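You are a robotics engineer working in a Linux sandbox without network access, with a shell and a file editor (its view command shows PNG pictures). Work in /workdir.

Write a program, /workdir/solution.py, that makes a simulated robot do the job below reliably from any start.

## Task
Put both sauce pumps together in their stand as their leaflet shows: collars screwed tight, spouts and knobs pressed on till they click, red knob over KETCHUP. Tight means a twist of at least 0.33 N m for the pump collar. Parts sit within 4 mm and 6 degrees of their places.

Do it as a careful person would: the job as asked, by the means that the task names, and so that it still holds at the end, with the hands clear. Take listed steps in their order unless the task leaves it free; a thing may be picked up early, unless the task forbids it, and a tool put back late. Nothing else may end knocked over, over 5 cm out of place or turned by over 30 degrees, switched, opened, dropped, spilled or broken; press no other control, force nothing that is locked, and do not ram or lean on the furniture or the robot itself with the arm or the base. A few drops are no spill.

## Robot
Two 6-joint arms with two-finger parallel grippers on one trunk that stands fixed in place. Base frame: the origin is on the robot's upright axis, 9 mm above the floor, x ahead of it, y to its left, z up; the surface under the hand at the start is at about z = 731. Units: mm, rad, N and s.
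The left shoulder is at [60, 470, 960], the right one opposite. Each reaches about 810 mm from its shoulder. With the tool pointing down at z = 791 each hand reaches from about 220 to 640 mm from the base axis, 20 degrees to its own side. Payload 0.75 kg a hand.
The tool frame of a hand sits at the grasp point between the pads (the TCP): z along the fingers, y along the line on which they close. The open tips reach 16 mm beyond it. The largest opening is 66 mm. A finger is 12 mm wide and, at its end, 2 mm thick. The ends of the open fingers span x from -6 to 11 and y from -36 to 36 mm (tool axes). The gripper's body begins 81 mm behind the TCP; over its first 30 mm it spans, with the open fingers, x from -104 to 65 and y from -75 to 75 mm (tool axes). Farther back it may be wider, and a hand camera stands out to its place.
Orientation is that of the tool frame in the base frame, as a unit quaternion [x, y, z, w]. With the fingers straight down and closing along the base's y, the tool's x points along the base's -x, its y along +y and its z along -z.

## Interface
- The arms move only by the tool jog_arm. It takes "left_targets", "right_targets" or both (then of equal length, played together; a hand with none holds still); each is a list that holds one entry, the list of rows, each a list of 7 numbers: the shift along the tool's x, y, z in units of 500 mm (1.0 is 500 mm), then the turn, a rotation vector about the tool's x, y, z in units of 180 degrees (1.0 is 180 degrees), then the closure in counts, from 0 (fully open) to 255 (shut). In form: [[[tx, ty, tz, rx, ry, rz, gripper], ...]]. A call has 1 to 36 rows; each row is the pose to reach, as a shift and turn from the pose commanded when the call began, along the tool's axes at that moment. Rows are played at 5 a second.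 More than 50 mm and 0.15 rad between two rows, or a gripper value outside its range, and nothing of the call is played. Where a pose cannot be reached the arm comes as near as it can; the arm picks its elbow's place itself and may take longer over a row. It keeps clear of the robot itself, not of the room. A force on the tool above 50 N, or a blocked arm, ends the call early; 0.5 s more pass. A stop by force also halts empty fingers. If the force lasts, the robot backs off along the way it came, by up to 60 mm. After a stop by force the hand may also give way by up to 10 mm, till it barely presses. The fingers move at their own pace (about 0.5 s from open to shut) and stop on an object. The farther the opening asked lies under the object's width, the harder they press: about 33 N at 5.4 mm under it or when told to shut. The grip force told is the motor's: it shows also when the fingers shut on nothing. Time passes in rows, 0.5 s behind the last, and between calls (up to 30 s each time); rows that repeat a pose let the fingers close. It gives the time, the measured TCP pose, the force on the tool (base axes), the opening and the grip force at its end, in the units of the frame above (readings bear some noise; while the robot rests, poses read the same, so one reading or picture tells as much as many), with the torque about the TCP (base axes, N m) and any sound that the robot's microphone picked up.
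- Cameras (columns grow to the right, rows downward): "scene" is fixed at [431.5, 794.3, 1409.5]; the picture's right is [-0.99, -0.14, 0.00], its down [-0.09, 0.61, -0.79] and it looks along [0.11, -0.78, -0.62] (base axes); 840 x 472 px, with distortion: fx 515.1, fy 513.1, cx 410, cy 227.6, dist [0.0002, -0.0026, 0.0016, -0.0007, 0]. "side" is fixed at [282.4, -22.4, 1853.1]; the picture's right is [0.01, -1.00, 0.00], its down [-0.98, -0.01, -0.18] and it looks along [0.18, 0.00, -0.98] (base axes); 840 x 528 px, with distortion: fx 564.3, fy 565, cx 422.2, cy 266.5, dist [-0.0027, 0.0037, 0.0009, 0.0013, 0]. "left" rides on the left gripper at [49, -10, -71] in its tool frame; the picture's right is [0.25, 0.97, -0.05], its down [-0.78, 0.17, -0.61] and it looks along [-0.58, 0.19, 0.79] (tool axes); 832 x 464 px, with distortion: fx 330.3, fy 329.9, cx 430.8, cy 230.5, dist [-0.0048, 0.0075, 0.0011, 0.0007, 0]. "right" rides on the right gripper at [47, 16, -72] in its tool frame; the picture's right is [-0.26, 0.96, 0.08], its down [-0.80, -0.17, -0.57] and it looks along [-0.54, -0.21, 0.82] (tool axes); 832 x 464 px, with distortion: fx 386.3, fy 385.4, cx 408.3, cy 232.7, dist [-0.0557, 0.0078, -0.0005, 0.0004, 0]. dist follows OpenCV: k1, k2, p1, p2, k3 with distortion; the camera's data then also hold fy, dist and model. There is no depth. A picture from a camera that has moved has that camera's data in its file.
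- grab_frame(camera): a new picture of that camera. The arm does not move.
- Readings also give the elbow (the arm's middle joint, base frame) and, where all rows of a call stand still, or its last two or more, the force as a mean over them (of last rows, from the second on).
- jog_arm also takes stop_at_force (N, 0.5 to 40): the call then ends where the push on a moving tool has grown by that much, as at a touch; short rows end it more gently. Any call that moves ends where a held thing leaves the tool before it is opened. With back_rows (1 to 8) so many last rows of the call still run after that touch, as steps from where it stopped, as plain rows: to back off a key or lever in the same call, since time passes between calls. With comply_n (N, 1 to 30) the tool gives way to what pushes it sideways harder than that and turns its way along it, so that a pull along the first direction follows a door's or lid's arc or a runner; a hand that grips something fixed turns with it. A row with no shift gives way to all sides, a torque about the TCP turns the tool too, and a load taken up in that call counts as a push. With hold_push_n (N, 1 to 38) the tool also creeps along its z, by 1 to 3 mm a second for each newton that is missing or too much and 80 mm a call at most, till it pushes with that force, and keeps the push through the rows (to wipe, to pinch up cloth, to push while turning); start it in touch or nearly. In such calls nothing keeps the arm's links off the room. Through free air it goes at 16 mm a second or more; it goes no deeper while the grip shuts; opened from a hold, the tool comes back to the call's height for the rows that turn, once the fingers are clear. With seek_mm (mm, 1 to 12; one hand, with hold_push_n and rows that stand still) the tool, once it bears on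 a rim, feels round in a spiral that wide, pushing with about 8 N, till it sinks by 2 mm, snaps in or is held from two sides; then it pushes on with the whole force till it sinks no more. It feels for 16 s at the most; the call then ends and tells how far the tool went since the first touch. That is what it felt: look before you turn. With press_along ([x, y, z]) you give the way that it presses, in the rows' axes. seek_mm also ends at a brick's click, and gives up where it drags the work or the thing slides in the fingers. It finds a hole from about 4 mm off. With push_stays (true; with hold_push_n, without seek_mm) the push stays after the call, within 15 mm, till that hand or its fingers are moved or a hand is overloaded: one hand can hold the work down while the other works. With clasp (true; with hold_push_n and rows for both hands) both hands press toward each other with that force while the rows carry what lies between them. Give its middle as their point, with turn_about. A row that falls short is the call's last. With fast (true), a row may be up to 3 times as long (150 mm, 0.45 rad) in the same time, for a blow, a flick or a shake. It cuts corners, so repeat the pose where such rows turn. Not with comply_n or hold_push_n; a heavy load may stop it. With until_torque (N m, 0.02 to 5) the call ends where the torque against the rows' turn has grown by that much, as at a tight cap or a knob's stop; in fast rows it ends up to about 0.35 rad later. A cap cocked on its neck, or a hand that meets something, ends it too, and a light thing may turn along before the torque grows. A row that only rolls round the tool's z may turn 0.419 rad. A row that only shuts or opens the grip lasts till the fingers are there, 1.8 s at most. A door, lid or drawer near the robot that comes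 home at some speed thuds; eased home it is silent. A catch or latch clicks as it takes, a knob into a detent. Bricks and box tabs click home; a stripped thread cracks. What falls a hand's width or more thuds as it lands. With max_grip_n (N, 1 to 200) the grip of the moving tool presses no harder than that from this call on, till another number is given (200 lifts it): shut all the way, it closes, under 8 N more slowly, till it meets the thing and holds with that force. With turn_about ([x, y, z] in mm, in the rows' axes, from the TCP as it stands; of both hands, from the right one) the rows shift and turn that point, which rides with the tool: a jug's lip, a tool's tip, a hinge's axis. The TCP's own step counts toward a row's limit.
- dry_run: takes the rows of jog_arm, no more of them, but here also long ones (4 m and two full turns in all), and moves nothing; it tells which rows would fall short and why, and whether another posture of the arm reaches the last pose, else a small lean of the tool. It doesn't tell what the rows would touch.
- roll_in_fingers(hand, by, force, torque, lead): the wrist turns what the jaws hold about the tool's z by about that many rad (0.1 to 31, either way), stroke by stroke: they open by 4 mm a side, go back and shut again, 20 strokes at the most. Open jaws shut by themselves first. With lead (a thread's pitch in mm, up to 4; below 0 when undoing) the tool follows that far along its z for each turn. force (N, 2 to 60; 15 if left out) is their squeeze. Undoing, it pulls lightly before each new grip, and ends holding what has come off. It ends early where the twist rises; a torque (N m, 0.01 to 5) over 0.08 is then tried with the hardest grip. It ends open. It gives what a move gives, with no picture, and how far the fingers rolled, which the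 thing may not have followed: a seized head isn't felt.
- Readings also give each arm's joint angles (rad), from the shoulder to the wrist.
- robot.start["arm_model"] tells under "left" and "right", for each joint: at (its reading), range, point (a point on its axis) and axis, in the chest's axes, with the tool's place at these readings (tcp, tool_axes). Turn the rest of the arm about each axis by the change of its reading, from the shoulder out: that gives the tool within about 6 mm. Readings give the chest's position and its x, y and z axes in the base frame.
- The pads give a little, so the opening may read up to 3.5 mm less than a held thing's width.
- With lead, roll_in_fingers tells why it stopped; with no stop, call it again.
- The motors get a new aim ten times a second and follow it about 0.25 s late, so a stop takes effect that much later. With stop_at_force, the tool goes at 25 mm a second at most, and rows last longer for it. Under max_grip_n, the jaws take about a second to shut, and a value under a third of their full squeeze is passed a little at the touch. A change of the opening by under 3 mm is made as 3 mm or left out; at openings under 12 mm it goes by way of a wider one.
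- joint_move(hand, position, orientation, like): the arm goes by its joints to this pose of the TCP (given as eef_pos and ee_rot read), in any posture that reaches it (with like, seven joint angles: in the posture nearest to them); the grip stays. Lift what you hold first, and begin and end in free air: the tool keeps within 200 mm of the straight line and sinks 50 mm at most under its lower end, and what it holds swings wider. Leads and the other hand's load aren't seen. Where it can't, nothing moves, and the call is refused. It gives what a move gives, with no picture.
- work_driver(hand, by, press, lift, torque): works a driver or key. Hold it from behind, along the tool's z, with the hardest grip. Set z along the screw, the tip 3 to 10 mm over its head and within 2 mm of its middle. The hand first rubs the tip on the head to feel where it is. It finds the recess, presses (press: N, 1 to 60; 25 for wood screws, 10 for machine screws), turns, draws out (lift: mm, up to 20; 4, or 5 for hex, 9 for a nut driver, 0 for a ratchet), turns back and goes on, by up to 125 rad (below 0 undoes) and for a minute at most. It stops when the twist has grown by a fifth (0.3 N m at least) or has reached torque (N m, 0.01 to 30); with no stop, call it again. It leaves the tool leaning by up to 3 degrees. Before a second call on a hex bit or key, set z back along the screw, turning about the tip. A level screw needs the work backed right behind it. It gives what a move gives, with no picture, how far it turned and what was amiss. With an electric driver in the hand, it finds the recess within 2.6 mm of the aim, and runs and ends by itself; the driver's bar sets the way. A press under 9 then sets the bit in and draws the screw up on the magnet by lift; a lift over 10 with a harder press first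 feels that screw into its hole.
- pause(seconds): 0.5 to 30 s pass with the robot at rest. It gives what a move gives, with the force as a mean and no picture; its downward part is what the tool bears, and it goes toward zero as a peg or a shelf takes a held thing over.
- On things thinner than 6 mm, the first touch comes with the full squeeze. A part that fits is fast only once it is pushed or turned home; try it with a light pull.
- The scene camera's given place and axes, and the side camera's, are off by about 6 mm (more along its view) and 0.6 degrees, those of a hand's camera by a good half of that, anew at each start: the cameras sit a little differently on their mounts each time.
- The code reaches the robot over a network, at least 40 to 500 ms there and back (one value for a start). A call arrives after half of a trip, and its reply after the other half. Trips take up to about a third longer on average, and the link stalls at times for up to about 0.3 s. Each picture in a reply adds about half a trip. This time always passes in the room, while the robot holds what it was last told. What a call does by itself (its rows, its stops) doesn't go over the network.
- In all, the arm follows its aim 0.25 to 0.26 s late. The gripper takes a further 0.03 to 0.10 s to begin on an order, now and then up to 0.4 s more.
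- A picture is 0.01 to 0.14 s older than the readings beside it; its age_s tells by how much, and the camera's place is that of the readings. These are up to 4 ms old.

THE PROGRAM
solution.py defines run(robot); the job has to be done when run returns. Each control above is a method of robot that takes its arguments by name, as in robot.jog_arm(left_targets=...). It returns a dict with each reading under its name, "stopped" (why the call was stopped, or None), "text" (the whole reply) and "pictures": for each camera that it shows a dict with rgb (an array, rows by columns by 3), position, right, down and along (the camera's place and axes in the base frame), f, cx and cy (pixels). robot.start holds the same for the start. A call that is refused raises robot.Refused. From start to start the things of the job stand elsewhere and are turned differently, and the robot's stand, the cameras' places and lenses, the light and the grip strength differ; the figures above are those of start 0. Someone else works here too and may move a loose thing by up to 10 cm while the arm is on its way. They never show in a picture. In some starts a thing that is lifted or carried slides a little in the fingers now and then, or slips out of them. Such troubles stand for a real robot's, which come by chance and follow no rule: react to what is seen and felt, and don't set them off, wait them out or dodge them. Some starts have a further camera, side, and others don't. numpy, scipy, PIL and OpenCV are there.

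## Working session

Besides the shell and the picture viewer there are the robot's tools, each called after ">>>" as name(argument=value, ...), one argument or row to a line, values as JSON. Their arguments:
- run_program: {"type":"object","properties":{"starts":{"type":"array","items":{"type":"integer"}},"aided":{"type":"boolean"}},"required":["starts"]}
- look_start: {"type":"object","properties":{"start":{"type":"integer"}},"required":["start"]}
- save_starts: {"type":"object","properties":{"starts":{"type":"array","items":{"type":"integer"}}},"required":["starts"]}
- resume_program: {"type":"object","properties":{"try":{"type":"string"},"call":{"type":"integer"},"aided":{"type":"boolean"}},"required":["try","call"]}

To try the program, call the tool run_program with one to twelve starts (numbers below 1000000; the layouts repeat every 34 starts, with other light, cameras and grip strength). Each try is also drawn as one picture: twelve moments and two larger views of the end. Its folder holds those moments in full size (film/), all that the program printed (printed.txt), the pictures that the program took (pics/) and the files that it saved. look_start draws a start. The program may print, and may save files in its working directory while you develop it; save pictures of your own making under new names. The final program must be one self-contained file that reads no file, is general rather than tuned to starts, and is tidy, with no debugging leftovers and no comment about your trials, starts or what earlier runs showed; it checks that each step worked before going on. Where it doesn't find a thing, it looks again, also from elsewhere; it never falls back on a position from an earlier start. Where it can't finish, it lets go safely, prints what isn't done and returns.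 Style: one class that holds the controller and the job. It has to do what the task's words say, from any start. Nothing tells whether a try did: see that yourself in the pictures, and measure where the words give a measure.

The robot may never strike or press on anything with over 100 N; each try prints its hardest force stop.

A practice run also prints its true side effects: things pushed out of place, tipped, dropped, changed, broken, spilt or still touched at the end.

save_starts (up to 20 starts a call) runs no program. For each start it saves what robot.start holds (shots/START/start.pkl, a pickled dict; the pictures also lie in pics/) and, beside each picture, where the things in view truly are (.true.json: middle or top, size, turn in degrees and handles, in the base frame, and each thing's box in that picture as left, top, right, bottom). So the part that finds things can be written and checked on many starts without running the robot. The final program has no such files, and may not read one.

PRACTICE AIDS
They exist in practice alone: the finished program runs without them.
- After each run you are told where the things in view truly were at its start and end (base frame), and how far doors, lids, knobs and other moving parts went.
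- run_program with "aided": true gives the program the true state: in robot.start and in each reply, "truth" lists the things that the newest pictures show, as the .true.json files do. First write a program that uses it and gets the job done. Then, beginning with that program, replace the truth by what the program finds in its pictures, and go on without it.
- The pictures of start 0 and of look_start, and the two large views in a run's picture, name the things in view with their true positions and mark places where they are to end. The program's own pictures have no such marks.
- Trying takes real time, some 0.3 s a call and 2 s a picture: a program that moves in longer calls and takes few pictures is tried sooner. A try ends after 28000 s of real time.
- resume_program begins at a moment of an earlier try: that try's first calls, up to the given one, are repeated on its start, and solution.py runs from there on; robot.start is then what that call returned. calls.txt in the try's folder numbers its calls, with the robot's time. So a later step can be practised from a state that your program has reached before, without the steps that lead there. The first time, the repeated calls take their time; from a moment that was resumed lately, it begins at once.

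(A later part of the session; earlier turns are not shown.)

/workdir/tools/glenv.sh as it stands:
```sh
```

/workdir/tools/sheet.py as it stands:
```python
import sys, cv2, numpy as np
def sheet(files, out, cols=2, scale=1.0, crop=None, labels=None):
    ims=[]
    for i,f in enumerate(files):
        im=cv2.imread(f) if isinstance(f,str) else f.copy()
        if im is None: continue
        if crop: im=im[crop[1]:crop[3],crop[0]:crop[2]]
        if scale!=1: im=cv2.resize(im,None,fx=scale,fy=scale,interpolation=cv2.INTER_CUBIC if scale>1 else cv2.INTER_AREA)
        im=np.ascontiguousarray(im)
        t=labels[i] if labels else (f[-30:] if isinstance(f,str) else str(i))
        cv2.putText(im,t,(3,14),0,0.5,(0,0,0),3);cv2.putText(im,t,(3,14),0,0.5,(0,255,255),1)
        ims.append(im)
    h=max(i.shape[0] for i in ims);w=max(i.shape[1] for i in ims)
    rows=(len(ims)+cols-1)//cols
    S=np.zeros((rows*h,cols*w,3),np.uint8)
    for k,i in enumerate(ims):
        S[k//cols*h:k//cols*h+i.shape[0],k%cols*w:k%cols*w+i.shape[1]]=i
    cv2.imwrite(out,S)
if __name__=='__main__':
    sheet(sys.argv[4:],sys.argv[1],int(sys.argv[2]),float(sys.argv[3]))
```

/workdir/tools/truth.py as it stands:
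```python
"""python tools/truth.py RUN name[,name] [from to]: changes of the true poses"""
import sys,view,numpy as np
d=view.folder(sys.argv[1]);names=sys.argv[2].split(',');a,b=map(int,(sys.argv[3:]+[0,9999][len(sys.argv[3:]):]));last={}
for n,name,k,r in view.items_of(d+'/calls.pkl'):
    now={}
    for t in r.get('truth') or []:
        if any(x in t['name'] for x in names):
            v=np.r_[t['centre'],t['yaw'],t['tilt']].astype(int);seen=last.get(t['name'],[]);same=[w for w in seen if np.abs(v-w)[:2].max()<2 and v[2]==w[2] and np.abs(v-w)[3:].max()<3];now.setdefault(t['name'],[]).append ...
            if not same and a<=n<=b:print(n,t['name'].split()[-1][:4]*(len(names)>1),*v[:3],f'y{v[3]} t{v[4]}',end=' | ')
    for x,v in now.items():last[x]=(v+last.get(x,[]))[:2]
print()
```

```bash
cd /workdir && . tools/env.sh && ts_ 019_20 146 156;ts_ 019_20 183 222; python tools/truth.py 019_20 plunger 185 222 | cut -c1-600
```

```text
146 look L R stand 0.68 pan23:0.59 spo31:0.41 spr37:0.24 held [608.1 -39.3 887.3] tilt 0.6 yaw -21.0
147 glide L [600.1 -37.6 924. ] t62 a-21 err [1.3 1.2 -0.4] F [-0.3 1. 2.5] w 17.8
148 glide L [600.1 -37.6 924. ] t62 a-21 err [-0.6 0.1 -0.4] F [8.4 -11.4 -2.7] w 17.8
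150 look L R stand 0.69 spo31:0.45 spr37:0.33 held [604.7 -39.2 875.9] tilt 1.0 yaw -21.5
151 glide L [600.4 -37.7 924. ] t62 a-22 err [0.4 0.2 1.5] F [5. -5.9 -0.6] w 17.8
153 look L R stand 0.66 pan23:0.59 spo31:0.50 spr37:0.18 held [606.3 -39.6 877.8] tilt 0.4 yaw -21.3
153 xx insert RuntimeError('the spring has slid in the grip')
153 recover
154 glide L [600.5 -37.5 945.6] t62 a-21 err [-1. -0.6 -2.6] F [0.9 -0.9 -3.5] w 17.8
154 insert L spring#1
184 look R L stand 0.83 plu33:0.85 spr38:0.42 held [606.7 -43.2 888.3] tilt 0.7 yaw 39.6
185 glide R [605. -42.7 940.8] t41 a39 err [0.5 0.1 1.2] F [0.1 -1.5 1.9] w 10.4
187 look R L stand 0.81 plu33:0.80 spr38:0.42 held [607.9 -40.8 877. ] tilt 0.5 yaw 39.8
188 glide R [605. -42.6 930.3] t41 a39 err [-0.5 0.2 -2. ] F [2.7 2.3 2.1] w 10.4
189 glide R [605. -42.5 901.7] t41 a39 err [-0.6 0.3 -0. ] F [1.6 1.6 1.5] w 10.4
189 press R [604.9 -42.8 901.7] t41 a39 (7,12,17)
190 glide R [604.9 -42.8 901.7] t41 a39 err [-1.2 0.5 -1.2] F [-1.8 -2.3 5.7] w 10.4 [-0. -0. -7.]
191 glide R [604.9 -42.8 900.5] t41 a39 err [-0.4 0.3 0.4] F [2.5 3.9 0. ] w 10.4 [0. 0. 0.]
192 open_to R 28.78 -> 28.1
193 glide R [593.7 -52.4 940.5] t41 a39 err [-0.2 0.6 -0.8] F [11.1 9.7 -0.4] w 28.1
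193 check_seat plunger#33 R left
195 look R L stand 0.76 plu33:0.29 spr38:0.42
195 refit plunger#33 0.65 [607.9 -39.9 835.9] tilt 8.1 yaw -1.9
195 pose_in plunger [6.1 5.1 0. 4.6 -2.2 -1.3] 0.6451612903225806
195 xx check_seat RuntimeError('the plunger is not in its place')
195 xx insert RuntimeError('the plunger is not in its place')
195 recover
195 pose_in plunger [6.1 5.1 0. 4.6 -2.2 -1.3] 0.6451612903225806
195 plan plunger#33 [606.5 -41.4 836.7] t180 a-106 6 -> {cost=0.91 arm=right grip=42 spot=None} 
195 pick R plunger#33 42
197 look R stand 0.73 plu33:0.72
198 glide R [606.3 -52.2 914.8] t40 a39 err [-1.4 0.2 -0.5] F [-9.9 -7.6 0.2] w 28.1
199 look R stand 0.73 plu33:0.63
200 glide R [608.2 -49.1 899.1] t42 a37 err [1. -0.6 1.8] F [1.5 0.8 3.4] w 28.1
201 glide R [608.2 -49.1 899.1] t42 a37 err [0.2 -0.9 -1.2] F [-9.9 -7.8 0.6] w 28.1
202 open_to R 0.00 -> 10.4
203 glide R [608.2 -49.1 934.1] t42 a37 err [0.8 -1.2 -2.9] F [-0.6 -0.4 -5.2] w 10.4
204 look R stand 0.67 plu33:0.79 held [607.7 -41.4 869. ] tilt 7.7 yaw 27.9
204 insert R plunger#1
208 look R L stand 0.81 plu33:0.76 held [605.8 -40.3 889.2] tilt 0.8 yaw 39.4
209 glide R [602.6 -44.3 938.6] t43 a39 err [0.1 -0.1 -0.6] F [12.4 7.9 -0.8] w 10.4
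211 look R L stand 0.79 plu33:0.67 held [606.4 -41.7 875.6] tilt 0.3 yaw 39.3
212 glide R [602.4 -44.4 927.9] t43 a39 err [0.1 0.4 1.1] F [0.9 0.3 2.5] w 10.4
213 glide R [602.4 -44.4 899.3] t43 a39 err [-0.8 0.4 -0.3] F [0.7 1.7 1.8] w 10.4
213 press R [602.5 -44.6 899.3] t43 a39 (7,12,17)
214 glide R [602.5 -44.6 899. ] t43 a39 err [-0.5 0.3 -0.4] F [-7.1 -5.8 1.6] w 10.4 [0. 0. 0.]
215 open_to R 28.79 -> 28.1
216 glide R [590.9 -54.7 937.6] t43 a39 err [0.2 0.4 0.3] F [8.9 8.7 -2.4] w 28.1
216 check_seat plunger#33 R left
218 look R L stand 0.78 plu33:0.37
218 refit plunger#33 0.67 [608.3 -40.3 835.3] tilt 9.0 yaw -4.6
218 pose_in plunger [-7. -5.7 -0. -1.5 5.4 -2. ] 0.6666666666666666
218 xx check_seat RuntimeError('the plunger is not in its place')
218 xx insert RuntimeError('the plunger is not in its place')
218 recover
218 pose_in plunger [-7. -5.7 0. -1.5 5.4 -2. ] 0.6666666666666666
218 plan plunger#33 [606.1 -41. 836.8] t180 a-105 8 -> {cost=0.96 arm=right grip=42 spot=None} 
218 pick R plunger#33 42
218 park left
221 look R stand 0.63 spo31:0.58 plu33:0.59
222 glide R [597.5 -35.5 914.4] t39 a30 err [-1.3 1.1 -1.1] F [-7.8 -5.2 -0.5] w 28.1
185  605 -34 914 y81 t1 | 188  604 -34 900 y81 t0 | 189  604 -34 873 y80 t1 | 192  608 -37 872 y78 t9 | 203  609 -38 905 y77 t8 | 205  604 -33 926 y89 t2 | 209  605 -34 912 y89 t2 | 212  605 -34 903 y89 t1 | 213  604 -34 873 y89 t1 | 215  603 -30 872 y90 t8 | 
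```

```bash
cd /workdir && . tools/env.sh && ts_ 019_20 243 286 110; ts_ 019_20 326 334;  ts_ 019_20 356 409 | grep "pose_in\|!!\|glide.*\[-0. -0\|look" | cut -c1-110; python tools/view.py 019_20 145,146,152,153 zoom=held r=50 px=300 mode=orl cols=6
```

```text
244 look R L stand 0.80 plu33:0.76 spr38:0.46
244 pose_in plunger [-0.8 1.7 -0. 1.5 1.6 -0.8] 0.7636363636363637
244 real 9.6
244 put_in collar 1
244 pose_in collar [0.1 0.4 0. -94.1 126.5 -106.3] None
244 plan collar#36 [603.2 -42. 858.6] t180 a-104 4 -> {cost=3.40 arm=left grip=44 spot=None} 
244 pick L collar#36 44
244 park right
247 look L stand 0.77 spo31:0.28 col36:1.00
248 glide L [513.1 88.7 784.9] t50 a-2 err [-0.8 -0.7 0.6] F [-3.7 3.7 3.9] w 65.9
249 look L stand 0.58 sta1:0.02 col36:0.99
250 glide L [519.7 88.6 770.5] t50 a-2 err [0.2 -0.3 0.8] F [-4.2 4.1 3.4] w 65.9
251 open_to L 0.00 -> 45.5
252 glide L [519.7 88.6 805.5] t50 a-2 err [-0.2 -0.2 -0.9] F [4.7 -5.7 -5.7] w 45.5
253 look L stand 0.71 spo31:0.22 col36:0.89 held [523.6 87.9 780.9] tilt 0.2 yaw -2.1
253 insert L collar#1
257 look L R stand 0.80 col36:0.87 held [604.2 -43.4 926.9] tilt 0.8 yaw -35.5
258 glide L [602. -39.4 913.7] t50 a-36 err [-1.4 -0.9 -0.8] F [-0.1 -0.1 2.7] w 45.5
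259 glide L [602. -39.4 913.7] t50 a-36 err [-0.5 -0.4 -2.7] F [-5.7 5.8 0.5] w 45.5
260 glide L [602. -39.4 913.7] t50 a-36 err [-0.7 0.2 -2.8] F [9.3 -8.6 -2.7] w 45.5
261 glide L [602. -39.4 913.7] t50 a-36 err [-0.4 -0.8 1.1] F [7.5 -7.9 -2.8] w 45.5
263 look L R stand 0.76 col36:0.92 held [605.4 -43.2 891.3] tilt 0.2 yaw -35.7
264 glide L [601.9 -39.2 913.8] t50 a-36 err [-0.5 0.1 -1.7] F [8.1 -7.9 0.5] w 45.5
265 glide L [601.9 -39.2 913.8] t50 a-36 err [-0.5 0.1 -1.7] F [-3.5 3.6 -1. ] w 45.5
266 glide L [601.9 -39.2 913.8] t50 a-36 err [-0.6 -0.2 -1.2] F [10.3 -10.7 -1.7] w 45.5
268 look L R stand 0.78 col36:0.87 held [604.9 -42. 889.1] tilt 0.1 yaw -35.6
269 glide L [600.4 -39.3 903.2] t50 a-36 err [1.2 1.2 1.8] F [11.3 -10.6 -0.4] w 45.5
270 glide L [599.7 -39.4 900.5] t50 a-36 err [0.6 1.5 -0.4] F [9. -9.4 -2.4] w 45.5
271 glide L [599.7 -39.4 900.5] t50 a-36 err [0.8 0.9 0.6] F [-2.8 4. 1.3] w 45.5
272 glide L [599.7 -39.4 900.5] t50 a-36 err [0.8 0.9 0.6] F [-3.3 4.1 1.1] w 45.5
273 glide L [599.7 -39.4 900.5] t50 a-36 err [0.8 0.9 0.6] F [-4.2 4.1 0.9] w 45.5
275 look L R stand 0.74 jar26:0.59 col36:0.78 held [604.1 -41.5 877.4] tilt 0.2 yaw -35.6
276 glide L [598.9 -39.5 890. ] t50 a-36 err [0.1 0.6 -0.5] F [1.1 -0.8 2.2] w 45.5
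277 glide L [598.9 -39.5 882.9] t50 a-36 err [0.3 0. -1.3] F [1.9 -0.5 2. ] w 45.5
278 open_to L 63.74 -> 63.6
279 glide L [583.5 -29. 916.3] t50 a-36 err [0.2 0.7 -0.2] F [11. -11. -1.6] w 63.6
279 check_seat collar#36 L right
281 look L R stand 0.78 spo31:0.57 col36:0.93
281 pose_in collar [0.3 0.5 0. 0.8 -0.2 6.8] 0.9252336448598131
281 real 11.0
281 screw collar#36
281 widest_swing collar#36
281 park left
284 look R stand 0.69 pan23:0.29 spo31:0.53 col36:0.91
285 glide R [601.5 -44.8 879.7] t45 a64 err [-0. -1. -0.4] F [-9.4 -6.5 1.5] w 55.9
286 sweep -68 12 0.04 [-8.4 -10.8 1.7] 46.6 [-0. -0.4 0.6 -0.9]
326 look R stand 0.74 col36:0.78
326 collar 2.54 [0.3 -0.2 -0.5] [0.7 0.8 0. ] 0.7758620689655172 stand [-0.2 -0.4] -0.2
327 sweep 56 0 -0.15 [-10.9 -5.7 0.8] 56.2 [-0. -0.3 0.1 -0.3]
328 sweep -56 12 0.36 [-8. -9.1 1.7] 46.6 [0.5 -1.5 1.1 -0.5]
329 look R stand 0.70 col36:0.73
329 collar 2.7 [0.3 -0.2 -0.5] [2.3 1.9 0. ] 0.7258064516129032 stand [0.2 0.1] -0.7
330 sweep 40 0 -0.05 [-9.3 -6.6 1.3] 55.5 [0. -1. 0.3 0.3]
331 sweep -2 200 0.61 [12.1 6.4 -0.1] 45.5 [-0.1 0.4 -0.7 0.5]
332 open_to R 56.02 -> 56.2
333 glide R [589. -57.1 910.2] t45 a45 err [-0.3 -0.1 -1. ] F [9.8 6.9 -1.5] w 56.2
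333 check_seat collar#36 right
334 look R stand 0.75 col36:0.91
334 pose_in collar [-0.2 0.4 -0. 0.6 -0.6 -0.7] 0.9090909090909091
334 real 18.2
334 put_in knob 1
334 pose_in knob [0.6 -1.6 -0. -76.6 -320.2 -158. ] None
334 plan knob#39 [607.7 -39.4 896.5] t180 a-102 4 -> {cost=1.46 arm=right grip=42 spot=None} 
334 pick R knob#39 42
357 look R L stand 0.79 kno39:0.73
357 pose_in knob [-0.1 -0.4 -0. 0.3 0.4 -0.2] 0.7297297297297297
359 look R stand 0.67 kno39:0.67
361 look R stand 0.82 kno39:0.84
363 glide R [603.7 -42.4 942.5] t39 a35 err [-1.2 -0.9 -0.6] F [9. 7.5 7.6] w 0.0 [-0. -0. -8.]
364 glide R [603.7 -42.4 941.9] t39 a35 err [-0. 0.8 -1. ] F [-3.7 -1.9 16.2] w 0.0 [-0. -0. -16.]
365 !! None heard: snap
365 glide R [603.7 -42.4 940.9] t39 a35 err [-2.4 -1.5 -1.6] F [1.3 1.3 19.7] w 0.0 [-0. -0. -23.]
369 look R stand 0.66 kno39:0.68
369 pose_in knob [-0.6 -0.7 -0. 0.3 0.5 -1.6] 0.6785714285714286
369 pose_in spout [0.7 -1.7 3.5 -2. 321.4 -101.6] None
371 look L stand 0.74 spo31:0.76
373 look L stand 0.45 spo31:0.37
377 look L stand 0.47 spo31:0.22 held [607.9 273.5 781.8] tilt 3.1 yaw -5.6
382 look L R stand 0.74 spo31:0.23 held [559.1 -31.1 876.7] tilt 0.1 yaw -9.1
388 look L R stand 0.74 spo31:0.22 kno39:0.58 held [557.7 -32.9 865. ] tilt 0.2 yaw -8.9
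391 glide L [552.7 -32. 885.2] t50 a-9 err [-0.3 0.7 -0.9] F [9. -11.9 0.2] w 14.8 [-0. -0. -4.]
396 look L R stand 0.73 spo31:0.37
396 pose_in spout [-0.2 -1.9 -0.2 -1. -0.1 1.4] 0.36923076923076925
399 look R stand 0.65 spo31:0.10 kno39:0.33
401 look R stand 0.64 lid28:0.45 spo31:0.19
403 !! None heard: snap
403 glide R [551.9 -31.6 899.7] t41 a-13 err [1.5 -0.3 -0.5] F [-5.1 -8.5 7.4] w 7.8 [-0. -0. -8.]
407 look R stand 0.63 kno39:0.33
407 pose_in spout [-0.9 -1.2 -5.8 -0.3 -0.3 -0.9] None
```

View /workdir/v/a.png

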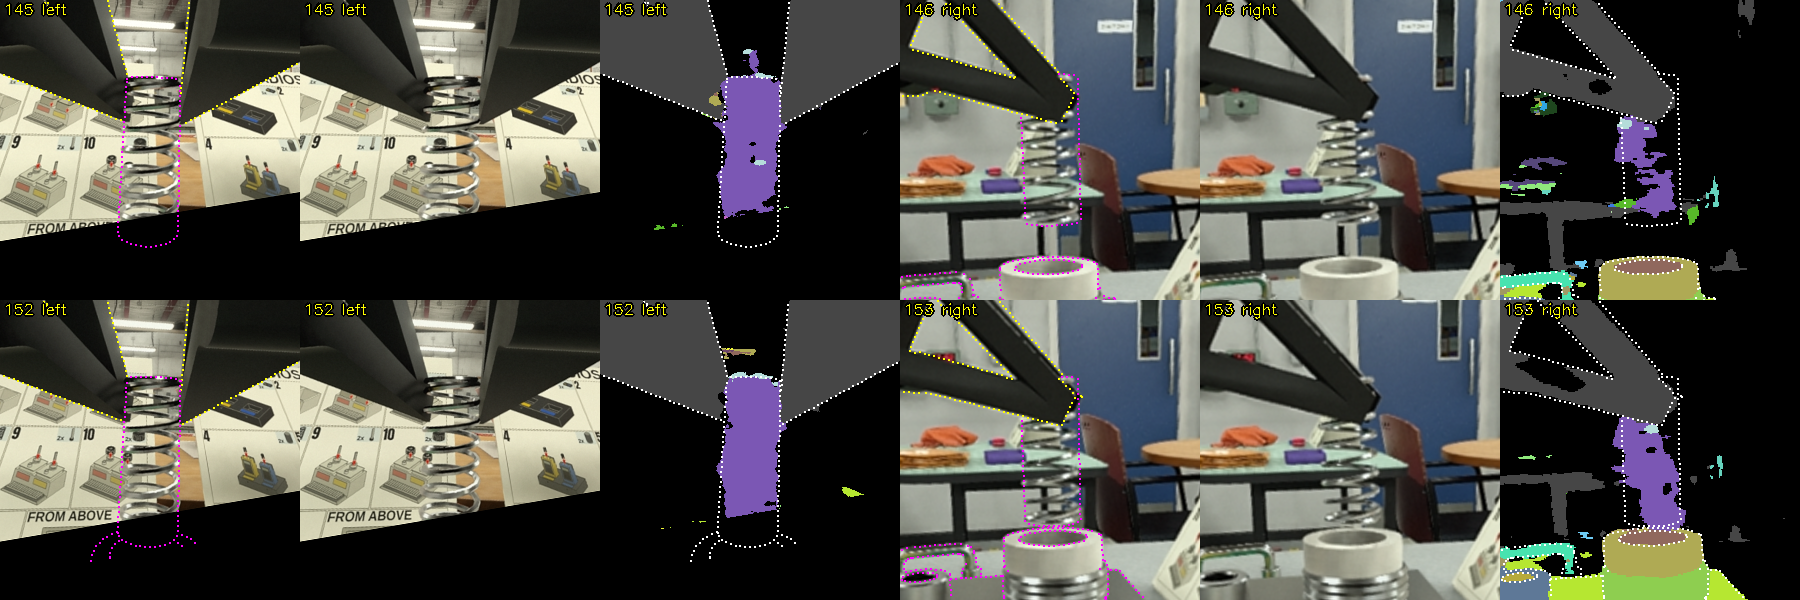

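```bash
cd /workdir && . tools/env.sh && cat /tmp/syn.log | tail -2; ls data | tr '\n' ' '; ls data/real | wc -l; cat tools/train.py tools/clean.py tools/label.py
```

```text
leaf_raw.npy n1.npy n2.npy n3.npy pano_raw.npy real syn_11_0.npy syn_11_1.npy syn_11_10.npy syn_11_11.npy syn_11_12.npy syn_11_13.npy syn_11_14.npy syn_11_15.npy syn_11_16.npy syn_11_2.npy syn_11_3.npy syn_11_4.npy syn_11_5.npy syn_11_6.npy syn_11_7.npy syn_11_8.npy syn_11_9.npy syn_12_0.npy syn_12_1.npy syn_12_10.npy syn_12_11.npy syn_12_12.npy syn_12_13.npy syn_12_14.npy syn_12_15.npy syn_12_16.npy syn_12_2.npy syn_12_3.npy syn_12_4.npy syn_12_5.npy syn_12_6.npy syn_12_7.npy syn_12_8.npy syn_12_9.npy syn_21_0.npy syn_21_1.npy syn_21_2.npy syn_21_3.npy syn_21_4.npy syn_21_5.npy syn_21_6.npy syn_21_7.npy syn_21_8.npy syn_21_9.npy 1397
"""python tools/train.py NAME STEPS LR REALSHARE [INIT] ; start several for more cores (shared weights)."""
import sys,os,glob,time,pickle,numpy as np,cv2
from scipy.linalg.blas import sgemm
from scipy.sparse import csr_matrix
sys.path.insert(0,'/workdir/src');from a_geom import LABELS,L
cv2.setNumThreads(1)
CH=[32,48,64,64,64];K=len(LABELS)
SH=[(48,32),(288,32)]
for a,b in zip(CH,CH[1:]):SH+=[(4*a,b),(9*b,b),(9*b,b)]
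for a,b in zip(CH[::-1],CH[-2::-1]):SH+=[(a,b),(9*b,b)]
SH+=[(32,K)];NP=sum((a+1)*b for a,b in SH)
def views(f):
    o=0;W=[]
    for a,b in SH:m=f[o:o+(a+1)*b].reshape(a+1,b);W.append((m[:-1],m[-1]));o+=m.size
    return W
def edge0(y):y[0]=0;y[-1]=0;y[:,0]=0;y[:,-1]=0;return y
def pad(x):y=np.empty((x.shape[0]+2,x.shape[1]+2,x.shape[2]),'f');y[1:-1,1:-1]=x;return edge0(y)
def conv(x,W,y):
    h,w,c=x.shape;X=x.reshape(-1,c);Yf=y.reshape(h*w,-1)[w+1:-w-1];B=990000//(c*c)//16*16;Wt=[k.T for k in W.reshape(9,c,-1)]
    for o in range(0,len(Yf),B):
        t=Yf[o:o+B].T;n=t.shape[1]
        for k in range(9):s=o+k//3*w+k%3;sgemm(1.,Wt[k],X[s:s+n].T,1.,t,0,0,1)
    return edge0(y)
def convb(x,W,g,G,dx):
    h,w,c=x.shape;X=x.reshape(-1,c);gf=g.reshape(h*w,-1)[w+1:-w-1];B=990000//(c*c)//16*16;Gt=[k.T for k in G[0].reshape(9,c,-1)]
    for o in range(0,len(gf),B):
        t=gf[o:o+B].T;n=t.shape[1]
        for k in range(9):s=o+k//3*w+k%3;sgemm(1.,t,X[s:s+n].T,1.,Gt[k],0,1,1)
    G[1][:]+=np.ones(len(gf),'f')@gf
    return conv(g,np.ascontiguousarray(W.reshape(9,c,-1)[::-1].transpose(0,2,1)),dx)
def full(x,b):y=np.empty_like(x);y.reshape(len(x),-1)[:]=np.tile(b,x.shape[1]);return y
def relu(x):return np.maximum(x,0,out=x)
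MIX=np.array([[1.4,8,0],[1.4,-8,-8],[1.4,0,8]],'f')
def prep(rgb):return cv2.transform(cv2.LUT(rgb,(np.sqrt(np.arange(256)/255)-.62).astype('f')),MIX.T)
def upb(g):
    """adjoint of bilinear doubling; g is padded"""
    g=g.copy();g[0]=g[1];g[-1]=g[-2];g[:,0]=g[:,1];g[:,-1]=g[:,-2];a=g[1:-2:2]+g[2:-1:2];a*=3;a+=g[:-3:2];a+=g[3::2];b=a[:,1:-2:2]+a[:,2:-1:2];b*=3;b+=a[:,:-3:2];b+=a[:,3::2];b*=1/16;return b
def forward(W,rgb):
    x=pad(prep(rgb));h,w=rgb.shape[0]//2,rgb.shape[1]//2
    c0=np.lib.stride_tricks.as_strided(x,(h,w,4,12),(x.strides[0]*2,24,x.strides[0],4)).reshape(-1,48);a0=pad(relu(c0@W[0][0]+W[0][1]).reshape(h,w,-1));e=[relu(conv(a0,W[1][0],full(a0,W[1][1])))];D=[];Up=[];i=2
    for l in range(4):
        h//=2;w//=2;c=e[-1][1:-1,1:-1].reshape(h,2,w,-1).transpose(0,2,1,3).reshape(h*w,-1);a=pad(relu(c@W[i][0]+W[i][1]).reshape(h,w,-1));b=relu(conv(a,W[i+1][0],full(a,W[i+1][1])));e.append(relu(conv(b,W[i+2][0],a+W[i+2][1])));D.append((c,a,b));i+=3
    x=e[4]
    for l in(3,2,1,0):
        c=x[1:-1,1:-1].reshape(h*w,-1);a=e[l].copy();a[1:-1,1:-1]+=cv2.resize((c@W[i][0]+W[i][1]).reshape(h,w,-1),(2*w,2*h));relu(a);h*=2;w*=2;x=conv(a,W[i+1][0],a+W[i+1][1])
        if l:relu(x)
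        Up.append((c,a,x));i+=2
    return x,(c0,a0,e,D,Up)
def backward(W,G,g,tape):
    c0,a0,e,D,Up=tape;i=len(W)-1;ge=[]
    def lin(i,c,g):G[i][0][:]+=c.T@g;G[i][1][:]+=np.ones(len(g),'f')@g
    for l in range(4):
        i-=2;c,a,x=Up[3-l]
        if l:g*=x>0
        g=convb(a,W[i+1][0],g,G[i+1],g.copy());g*=a>0;ge.append(g);u=upb(g);uf=u.reshape(len(c),-1);lin(i,c,uf);g=pad((uf@W[i][0].T).reshape(*u.shape[:2],-1))
    for l in(3,2,1,0):
        i-=3;c,a,b=D[l];g*=e[l+1]>0;gb=convb(b,W[i+2][0],g,G[i+2],np.zeros_like(b));gb*=b>0;g=convb(a,W[i+1][0],gb,G[i+1],g);g*=a>0;h,w=a.shape[0]-2,a.shape[1]-2;gf=g[1:-1,1:-1].reshape(h*w,-1);lin(i,c,gf)
        g=ge[l];g[1:-1,1:-1]+=(gf@W[i][0].T).reshape(h,w,2,-1).transpose(0,2,1,3).reshape(2*h,2*w,-1)
    g*=e[0]>0;g=convb(a0,W[1][0],g,G[1],np.zeros_like(a0));g*=a0>0;lin(0,c0,g[1:-1,1:-1].reshape(len(c0),-1))
def logits(W,rgb):
    h,w=rgb.shape[:2];x=forward(W,np.pad(rgb,((0,-h%32),(0,-w%32),(0,0)),'edge'))[0][1:h//2+1,1:w//2+1];return x@W[-1][0]+W[-1][1]
IMP=np.ones(256,'f')*1.6;IMP[[L.room,L.mat,L.robot]]=.45;IMP[[L.holder,L.wall,L.well,L.ketchup,L.mustard]]=.9;IMP[[L.ball,L.socket,L.socket_in,L.plug,L.piston,L.rod,L.collar_in,L.stem,L.hub,L.bore,L.spring_end,L.flange]]=2.6
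def augment(rgb,r,m=1):
    U,G=r.uniform,r.normal;v=(np.arange(256)[:,None]/255)*np.exp(G(0,.035,3)+G(0,.03)*np.array([1,-1,1])+np.clip(G(0,.15),-.45,.25));k=U(.7,.95);v=np.where(v>k,k+(1-k)*np.tanh((v-k)/(1-k)),v)**np.exp(G(0,.1));b=U(-.04,.04)
    x=cv2.LUT(rgb,((v*(U(.94,1)-b)+b)*255).astype('f')[:,None]);s=U(.8,1.2);x=cv2.transform(x,np.eye(3)*s+(1-s)/3);t=.3+.85*U(0,1)**(1/m**2);x=cv2.GaussianBlur(x,(0,0),t)
    o=r.integers(0,256,2);n=NOISE[r.integers(3)][o[0]:o[0]+x.shape[0],o[1]:o[1]+x.shape[1]];x=cv2.scaleAdd(n,U(0,2.1)**2*m,x)
    if r.random()<.7*m:a=U(0,m);x=cv2.addWeighted(x,1+a,cv2.GaussianBlur(x,(0,0),U(.9,1.6)),-a,0)
    return cv2.convertScaleAbs(relu(x))
def sample(lab,r,n=3072):
    k=np.ones((3,3),'u1');hi=cv2.dilate(lab,k);imp=cv2.LUT(lab,IMP);b=((hi!=cv2.erode(lab,k))&(hi<255))*cv2.dilate(imp,k)**1.3
    s=cv2.resize(b+imp**2*.012,None,fx=.25,fy=.25,interpolation=cv2.INTER_AREA);w=cv2.GaussianBlur(s,(0,0),.7)+cv2.GaussianBlur(s,(0,0),3)*.4+.008;c=np.cumsum(w.ravel());j=np.searchsorted(c,(np.arange(n)+r.random())/(n+1)*c[-1])
    y=j//w.shape[1]*4+r.integers(0,4,n);x=j%w.shape[1]*4+r.integers(0,4,n);ok=lab[y,x]<255;return y[ok],x[ok],min(1.6,(w.mean()/.12)**.6)
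def one(W,G,rgb,lab,r):
    y,x,wt=sample(lab*(lab!=254),r)
    if len(y)<50:return 0,0
    f,tape=forward(W,rgb);h,w,c=f.shape;fy=np.clip(y/2+.75,1,h-2.001);fx=np.clip(x/2+.75,1,w-2.001);iy,ix=fy.astype(int),fx.astype(int);fy-=iy;fx-=ix;i=iy*w+ix;n=len(i)
    S=csr_matrix((np.c_[(1-fy)*(1-fx),(1-fy)*fx,fy*(1-fx),fy*fx].astype('f').ravel(),np.c_[i,i+1,i+w,i+w+1].ravel(),np.arange(n+1)*4),(n,h*w));p=S@f.reshape(-1,c);z=p@W[-1][0]+W[-1][1];z-=z.max(1)[:,None];np.maximum(z,-22,out=z);np.exp(z,out=z);z/=z.sum(1)[:,None];t=lab[y,x];t=np.where(t==254,L.robot*(z[:,L.robot]>z[:,0]),t);pt=z[np.arange(n),t]
    if G is not None:
        z-=.0002/K;z[np.arange(n),t]-=.9998;z*=np.float32(wt/3072);G[-1][0][:]+=p.T@z;G[-1][1][:]+=z.sum(0);backward(W,G,edge0((S.T@(z@W[-1][0].T)).reshape(h,w,c)),tape)
    return -np.log(pt).mean()*wt,wt
def ortho(M):
    M=M/(np.linalg.norm(M)+1e-12)
    for _ in range(5):A=M.T@M;M=3.4445*M+M@(-4.775*A+2.0315*A@A)
    return M
def quantise(f,step=.2):
    o=f.copy();ints=[];scales=[]
    for w,b in views(o):
        s=np.float16(np.sqrt((w**2).mean(0))*step*min(1,(w.size/30000)**.5)*(1.15 if w.size>3e4 else .9)+1e-4);s=np.maximum(s,np.float16(np.abs(w).max(0)/120));q=np.round(w/s);w[:]=q*s;b[:]=np.float16(b);ints.append(q.astype('i1'));scales+=[s,np.float16(b)]
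    return o,ints,scales
_n=np.random.default_rng(0).normal(0,1,(680,680,4)).astype('f');_n=_n[...,:3]*.6+_n[...,3:]*.8;NOISE=[_n,cv2.GaussianBlur(_n,(0,0),.55)*1.7,cv2.GaussianBlur(_n,(0,0),.9)*2.4]
def fetch(fs,r):
    with open(fs[r.integers(len(fs))],'rb') as f:n=(os.fstat(f.fileno()).st_size-128)//262144;a=np.frombuffer(os.pread(f.fileno(),262144,128+262144*int(r.integers(n))),'u1').reshape(256,256,4)
    if r.random()<.5:a=a[:,::-1]
    if r.random()<.04:a=np.rot90(a,r.integers(4))
    return augment(np.ascontiguousarray(a[...,:3]),r),np.ascontiguousarray(a[...,3])
def index():
    I=sum((pickle.load(open(f,'rb')) for f in glob.glob('/workdir/data/real/*.idx')),[]);w=np.array([i[2] for i in I])**.7;return I,np.cumsum(w/max(w.sum(),1e-9))
def fetch_real(ix,r):
    f,cs,_=ix[0][np.searchsorted(ix[1],r.random()*.99999)]
    try:a=np.load(f,mmap_mode='r')
    except Exception:return fetch_real(ix,r)
    H,Wd=a.shape[:2];h,w=[(256,256),(256,256),(224,320),(320,416)][r.integers(4)];c=cs[r.integers(len(cs))]+r.normal(0,25,2);u=r.random()
    if u<.45:
        x,y=np.clip(c-[w/2,h/2],0,[Wd-w,H-h]).astype(int);a=a[y:y+h,x:x+w];rgb,lab=a[...,:3],a[...,3]
    else:
        s=np.exp(r.normal(0,.16));c=np.clip(c,np.array([w,h])*.42/s,[Wd-w*.42/s,H-h*.42/s]);A=cv2.getRotationMatrix2D(tuple(c),r.normal(0,14),s);A[:,2]+=np.array([w,h])/2-c
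        rgb=cv2.warpAffine(a,A,(w,h),flags=cv2.INTER_CUBIC,borderMode=cv2.BORDER_REPLICATE)[...,:3];lab=cv2.warpAffine(a,A,(w,h),flags=cv2.INTER_NEAREST,borderValue=(255,)*4)[...,3]
    if r.random()<.5:rgb,lab=rgb[:,::-1],lab[:,::-1]
    if r.random()<.02+.4*f.endswith('side.npy'):k=r.integers(4);rgb,lab=np.rot90(rgb,k),np.rot90(lab,k)
    return augment(np.ascontiguousarray(rgb),r,.6),np.ascontiguousarray(lab)
if __name__=='__main__':
    name,steps,lr,share=sys.argv[1],int(sys.argv[2]),float(sys.argv[3]),float(sys.argv[4]);r=np.random.default_rng();path=f'/dev/shm/{name}.bin';new=not os.path.exists(path);M=np.asarray(np.memmap(path,'f','w+' if new else 'r+',shape=(3*NP+1,)));P,M1,M2=M[:-1].reshape(3,-1)
    if new:
        for k,(w,b) in enumerate(views(P)):w[:]=r.normal(0,(2/len(w))**.5*(.4 if k in(4,7,10,13) or k>13 else 1),w.shape)
        if len(sys.argv)>5:P[:]=np.load(sys.argv[5])
    acc=np.zeros((2,2));t0=time.time();done=0
    while M[-1]<steps:
        if done%50==0:fs=[glob.glob('/workdir/data/syn_*.npy'),index()]
        u=M[-1]/steps;g=np.zeros(NP,'f');G=views(g);W=views(quantise(P)[0] if share and u>.85 else P.copy())
        for b in range(8):k=int(r.random()<share);acc[k]+=one(W,G,*(fetch,fetch_real)[k](fs[k],r),r)
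        n=np.linalg.norm(g)
        if not np.isfinite(n):continue
        g/=n;M[-1]+=1;s=int(M[-1]);e=np.float32(lr*min(s/150,1,(1-u)/.7+.003));M1*=.92;M1+=.08*g;M2*=.995;M2+=.005*g*g+1e-20;ad=views(M1/(np.sqrt(M2/np.float32(1-.995**s))+1e-7))
        for k,((w,b),(m,_),(a,ab)) in enumerate(zip(views(P),views(M1*.92+.08*g),ad)):
            w*=1-e*.03;w-=e*(a*1.5 if k==len(SH)-1 else ortho(m)*np.float32(3.2*max(1,w.shape[1]/len(w))**.5));b-=e*ab
        done+=1
        if done%250==0:print(s,(acc[:,0]/(acc[:,1]+1e-9)).round(4),round(time.time()-t0),flush=True);acc*=0;np.save(f'/workdir/data/{name}.npy',P)
    np.save(f'/workdir/data/{name}.npy',P)
"""python tools/clean.py RUN... : looks.pkl -> clean.pkl (poses checked by the truth or in hindsight)"""
import sys,pickle,view,numpy as np
from sol import *
def mid(f):
    if f[0]=='spout':V=apply(scaled(f[1],f[2]),MESHES[f[0]].V);return (V.min(0)+V.max(0))/2 if 0 else apply(scaled(f[1],f[2]),MESHES[f[0]].middle)
    return apply(scaled(f[1],f[2]),MESHES[f[0]].middle)
def residuals(k):
    """frame number -> (distance, tilt difference) for parts that the truth lists"""
    P=[f for f in k['frames'] if f[0] in KINDS];pairs=[];lost=set()
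    for t in k.get('truth') or []:
        kind=t['name'].split()[-1];fs=[f for f in P if f[0]==kind]
        if kind not in KINDS:continue
        f=min(fs,key=lambda f:norm(mid(f)-t['centre']),default=None)
        if f is None or norm(mid(f)-t['centre'])>35:lost.add(kind)
        else:pairs.append((f,t))
    if len(pairs)<4:return {},lost
    A=np.array([mid(f) for f,t in pairs]);B=np.array([t['centre'] for f,t in pairs]);w=np.ones(len(A));c=A.mean(0)
    J=np.concatenate([np.c_[-skew(a-c),np.eye(3),(a-c)] for a in A])
    for s in(10,5,3,2,2):
        W=np.repeat(w,3);x=np.linalg.solve(J.T@(J*W[:,None])+np.diag([1e4]*3+[1e-3]*3+[1e4]),J.T@(W*(B-A).ravel()));r=B-A-(J@x).reshape(-1,3);w=1/(1+(norm(r)/s)**2)**2
    return {f[4]:(e,0 if f[0]=='ball' else abs(np.degrees(np.arccos(min(abs(f[1][2,2]),1)))-min(t['tilt'],180-t['tilt']))) for (f,t),e in zip(pairs,r)},lost
def root(k):return [f for f in k['frames'] if f[0]=='mat'][0]
if __name__=='__main__':
  for run in sys.argv[1:]:
    d=view.folder(run);K=view.items_of(d+'/looks.pkl');first=next((k for k in K if sum(f[0] in KINDS for f in k['frames'])>10),None)
    if first is None:continue
    for k in K:
        if not any(f[0] in KINDS for f in k['frames']):
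            r0,r1=root(first),root(k);k['frames']+=[(f[0],r1[1]@stretched(inverse(r0[1])@f[1],r1[2]/r0[2]),r1[2],None,f[4],False) for f in first['frames'] if f[0] in KINDS];k['early']=1
    later={};out=[];stat={};last=None
    for k in K[::-1]:
        res,lost=residuals(k);k['doubt']=[];miss=set(lost);R=inverse(root(k)[1]);P=[f for f in k['frames'] if f[0] in KINDS]
        for f in P:
            at=apply(R,mid(f));ok=f[3] is not None and f[3]>.42
            if f[4] in res:ok=norm(res[f[4]][0])<3.3 and res[f[4]][1]<5.5 or f[3] is not None and f[3]>.55
            elif not ok and not f[5]:ok=f[4] in later and norm(later[f[4]]-at)<2.5 or f[3] is None and f[4] not in later
            if ok and(f[3] is not None or f[4] in res) and not f[5]:later[f[4]]=at
            if not ok:
                k['doubt'].append(f);miss.add(f[0])
                if f[3] is not None:stat[f[0]]=stat.get(f[0],0)+1
        miss|={n for n,kind in KINDS.items() if sum(f[0]==n for f in P)<len(kind.bays)}
        k['missing']=list(miss);k['complete']=not miss;k['quality']=(1,100)
        if k.get('early') or any(f[0] in('lid','jar') and f[3] is not None for f in k['doubt']) or sum(f[3] is not None for f in k['doubt'])>2:continue
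        out.append(k)
    out=out[::-1]
    for k in out:k['weight']=1.5/sum(np.exp(-(span(k['C'],j['C'])/15)**2) for j in out if j['name']==k['name'] and abs(j['n']-k['n'])<120)
    out=[k for k in out if k['weight']>.25 or np.random.random()<k['weight']*4]
    for k in out:k['weight']=max(k['weight'],.25)
    pickle.Pickler;f=open(d+'/clean.pkl','wb');[pickle.dump(k,f) for k in out];f.close();print(run,len(out),'of',len(K),'doubts',stat)
"""python tools/label.py NET FOLDER... : looks.pkl -> data/real/*.npy (rgb+label, upright) and *.idx"""
import sys,os,pickle,glob,numpy as np,cv2
sys.path[:0]=['/workdir/tools','/workdir/build']
import gl,train,view
from sol import *
from sheet import sheet
W=train.views(np.load(f'/workdir/data/{sys.argv[1]}.npy'));os.makedirs('/workdir/data/real',exist_ok=True);rng=np.random.default_rng(0)
def grow(m,r):return cv2.distanceTransform((~m).astype('u1'),cv2.DIST_L2,3)<=r
DARK=[L.pan,L.pan_in,L.collar,L.collar_top,L.collar_in,L.piston,L.well,L.neck_in,L.socket_in,L.bore,L.grate,L.jar_in]
CHROME=[L.tube,L.hub,L.plug,L.rod,L.neck,L.socket,L.ball,L.spring,L.spring_end,L.socket_in,L.piston,L.grate_side]
def make(bgr,k):
    p,C=k['pic'],k['C'];sh=bgr.shape[:2];hand=k['name'] in HANDS;rgb=np.ascontiguousarray(bgr[...,::-1]);qt=round(np.arctan2(p['right'][2],-p['down'][2])/(90*DEG))
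    z=np.rot90(train.logits(W,np.ascontiguousarray(np.rot90(rgb,qt))),-qt);z=cv2.resize(np.ascontiguousarray(z),sh[::-1]);net=z.argmax(2)
    items=[(f[0],scaled(f[1],f[2])) for f in k['frames'] if f[0]!='leaflets'];lab=gl.labels(items,C,p,sh);arms=[]
    for h,(T,w,q) in k['tools'].items():
        up,fo,_,_=links(np.array([60.,470*SIDE[h],960]),q)
        if h!=k['name']:arms+=[('palm',T),('forearm',fo),('upper arm',up),('cam',T@pose(at=(55,0,-75)))]
    arm=gl.labels(items+arms,C,p,sh)==L.robot;near=grow(arm,45 if hand else 16)
    if hand:near[:,:170]|=lab[:,:170]<=L.holder;near[:,-170:]|=lab[:,-170:]<=L.holder
    s=cv2.GaussianBlur(rgb,(0,0),1.2).astype('f');grey=(np.ptp(s,axis=2)<10+.22*s.max(2))&(s.max(2)<135);own=np.take_along_axis(z,lab[...,None].astype(int),2)[...,0];d=z[...,L.robot]-own
    out=lab.copy();green=(s[...,1]>s[...,0]*1.1+2);ground=(lab==L.mat)|(lab==L.holder);dark=np.isin(lab,DARK);body=grow(arm&(lab!=L.robot),45 if hand else 16);free=(lab!=L.robot)&(body|~grow(lab==L.robot,2.5))
    out[free&body&grey&(lab>L.robot)&(net!=lab)&(arm|(d>-3))]=255
    if not k.get('complete'):out[grow(grow(~grow(~(ground&~green),1.5),1.5),3)&(lab<=L.holder)]=255
    out[free&body&ground&~green]=255
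    out[free&(near|(lab==0))&grey&~green&(d>np.where(lab==0,0,np.where(dark,4,1)))&(body|~dark)]=L.robot
    out[free&arm&grey&~green&~dark&((lab<=L.holder)|(d>-2))]=L.robot
    out[(lab==0)&grey&((~grow(lab==L.robot,12)&~(arm&(out==L.robot)))|(d>0)&~arm)]=254
    out[~free&(lab>0)&(lab!=L.robot)&grow((out==L.robot)&free,3)]=255
    stand=[f for f in k['frames'] if f[0]=='stand'][0];Cs=inverse(stand[1])@C;yy,xx=np.mgrid[:sh[0],:sh[1]];ray=np.dstack([(xx-p['cx'])/p['f'],(yy-p['cy'])/p['f'],xx*0+1])@Cs[:3,:3].T
    t=-Cs[2,3]/np.minimum(ray[...,2],-.01);land=Cs[:2,3]+ray[...,:2]*t[...,None];table=(np.abs(land+(70,0))<(220,490)).all(2)
    if k.get('missing'):
        ls=sum((list(KINDS[m].labels)+CHROME*(m in('spout','plunger','spring','ball','grate')) for m in k['missing']),[]);out[grow(np.isin(net,ls)&table&~grow(lab>L.robot,3),5 if hand else 3)&(lab<=L.holder)]=255
    for f in k.get('doubt',[]):
        P=apply(inverse(C)@scaled(f[1],f[2]),MESHES[f[0]].middle)
        m=gl.labels([(f[0],scaled(f[1],f[2]))],C,p,sh)>0;out[grow(m,min(8*p['f']/max(P[2],50),40))&(out!=L.robot)]=255
    return np.ascontiguousarray(np.rot90(np.dstack([rgb,out]),qt)),np.rot90(net,qt)
def centres(lab,net):
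    lab=lab*(lab!=254)
    imp=cv2.LUT(lab,train.IMP);k=np.ones((3,3),'u1');hi=cv2.dilate(lab,k);b=((hi!=cv2.erode(lab,k))&(hi<255))*cv2.dilate(imp,k)**2+((net!=lab)&(lab<255)&((net>3)|(lab>3)))*np.float32(.06)
    w=cv2.GaussianBlur(cv2.resize(b.astype('f'),None,fx=.125,fy=.125,interpolation=cv2.INTER_AREA),(0,0),5).astype(float)+.008;j=rng.choice(w.size,96,p=(w/w.sum()).ravel());return (np.c_[j%w.shape[1],j//w.shape[1]]*8+4).astype('i2'),w.mean()
if __name__=='__main__':
  for d in sys.argv[2:]:
    K=view.items_of(d+('/clean.pkl' if os.path.exists(d+'/clean.pkl') else '/looks.pkl'));name=os.path.basename(d.rstrip('/'));idx=[]
    for f in glob.glob(f'/workdir/data/real/{name}-*.npy'):os.remove(f)
    for k in K:
        q,due=k['quality']
        if due>30 and q<(.33 if k['n']==0 else .25):continue
        a,net=make(view.image(d,k),k);c,w=centres(np.ascontiguousarray(a[...,3]),net);f=f"/workdir/data/real/{name}-{k['n']}-{k['name']}.npy";np.save(f,a);idx.append((f,c,w*k.get('weight',1)))
    pickle.dump(idx,open(f'/workdir/data/real/{name}.idx','wb'));print(name,len(idx),'of',len(K),end='; ',flush=True)
```

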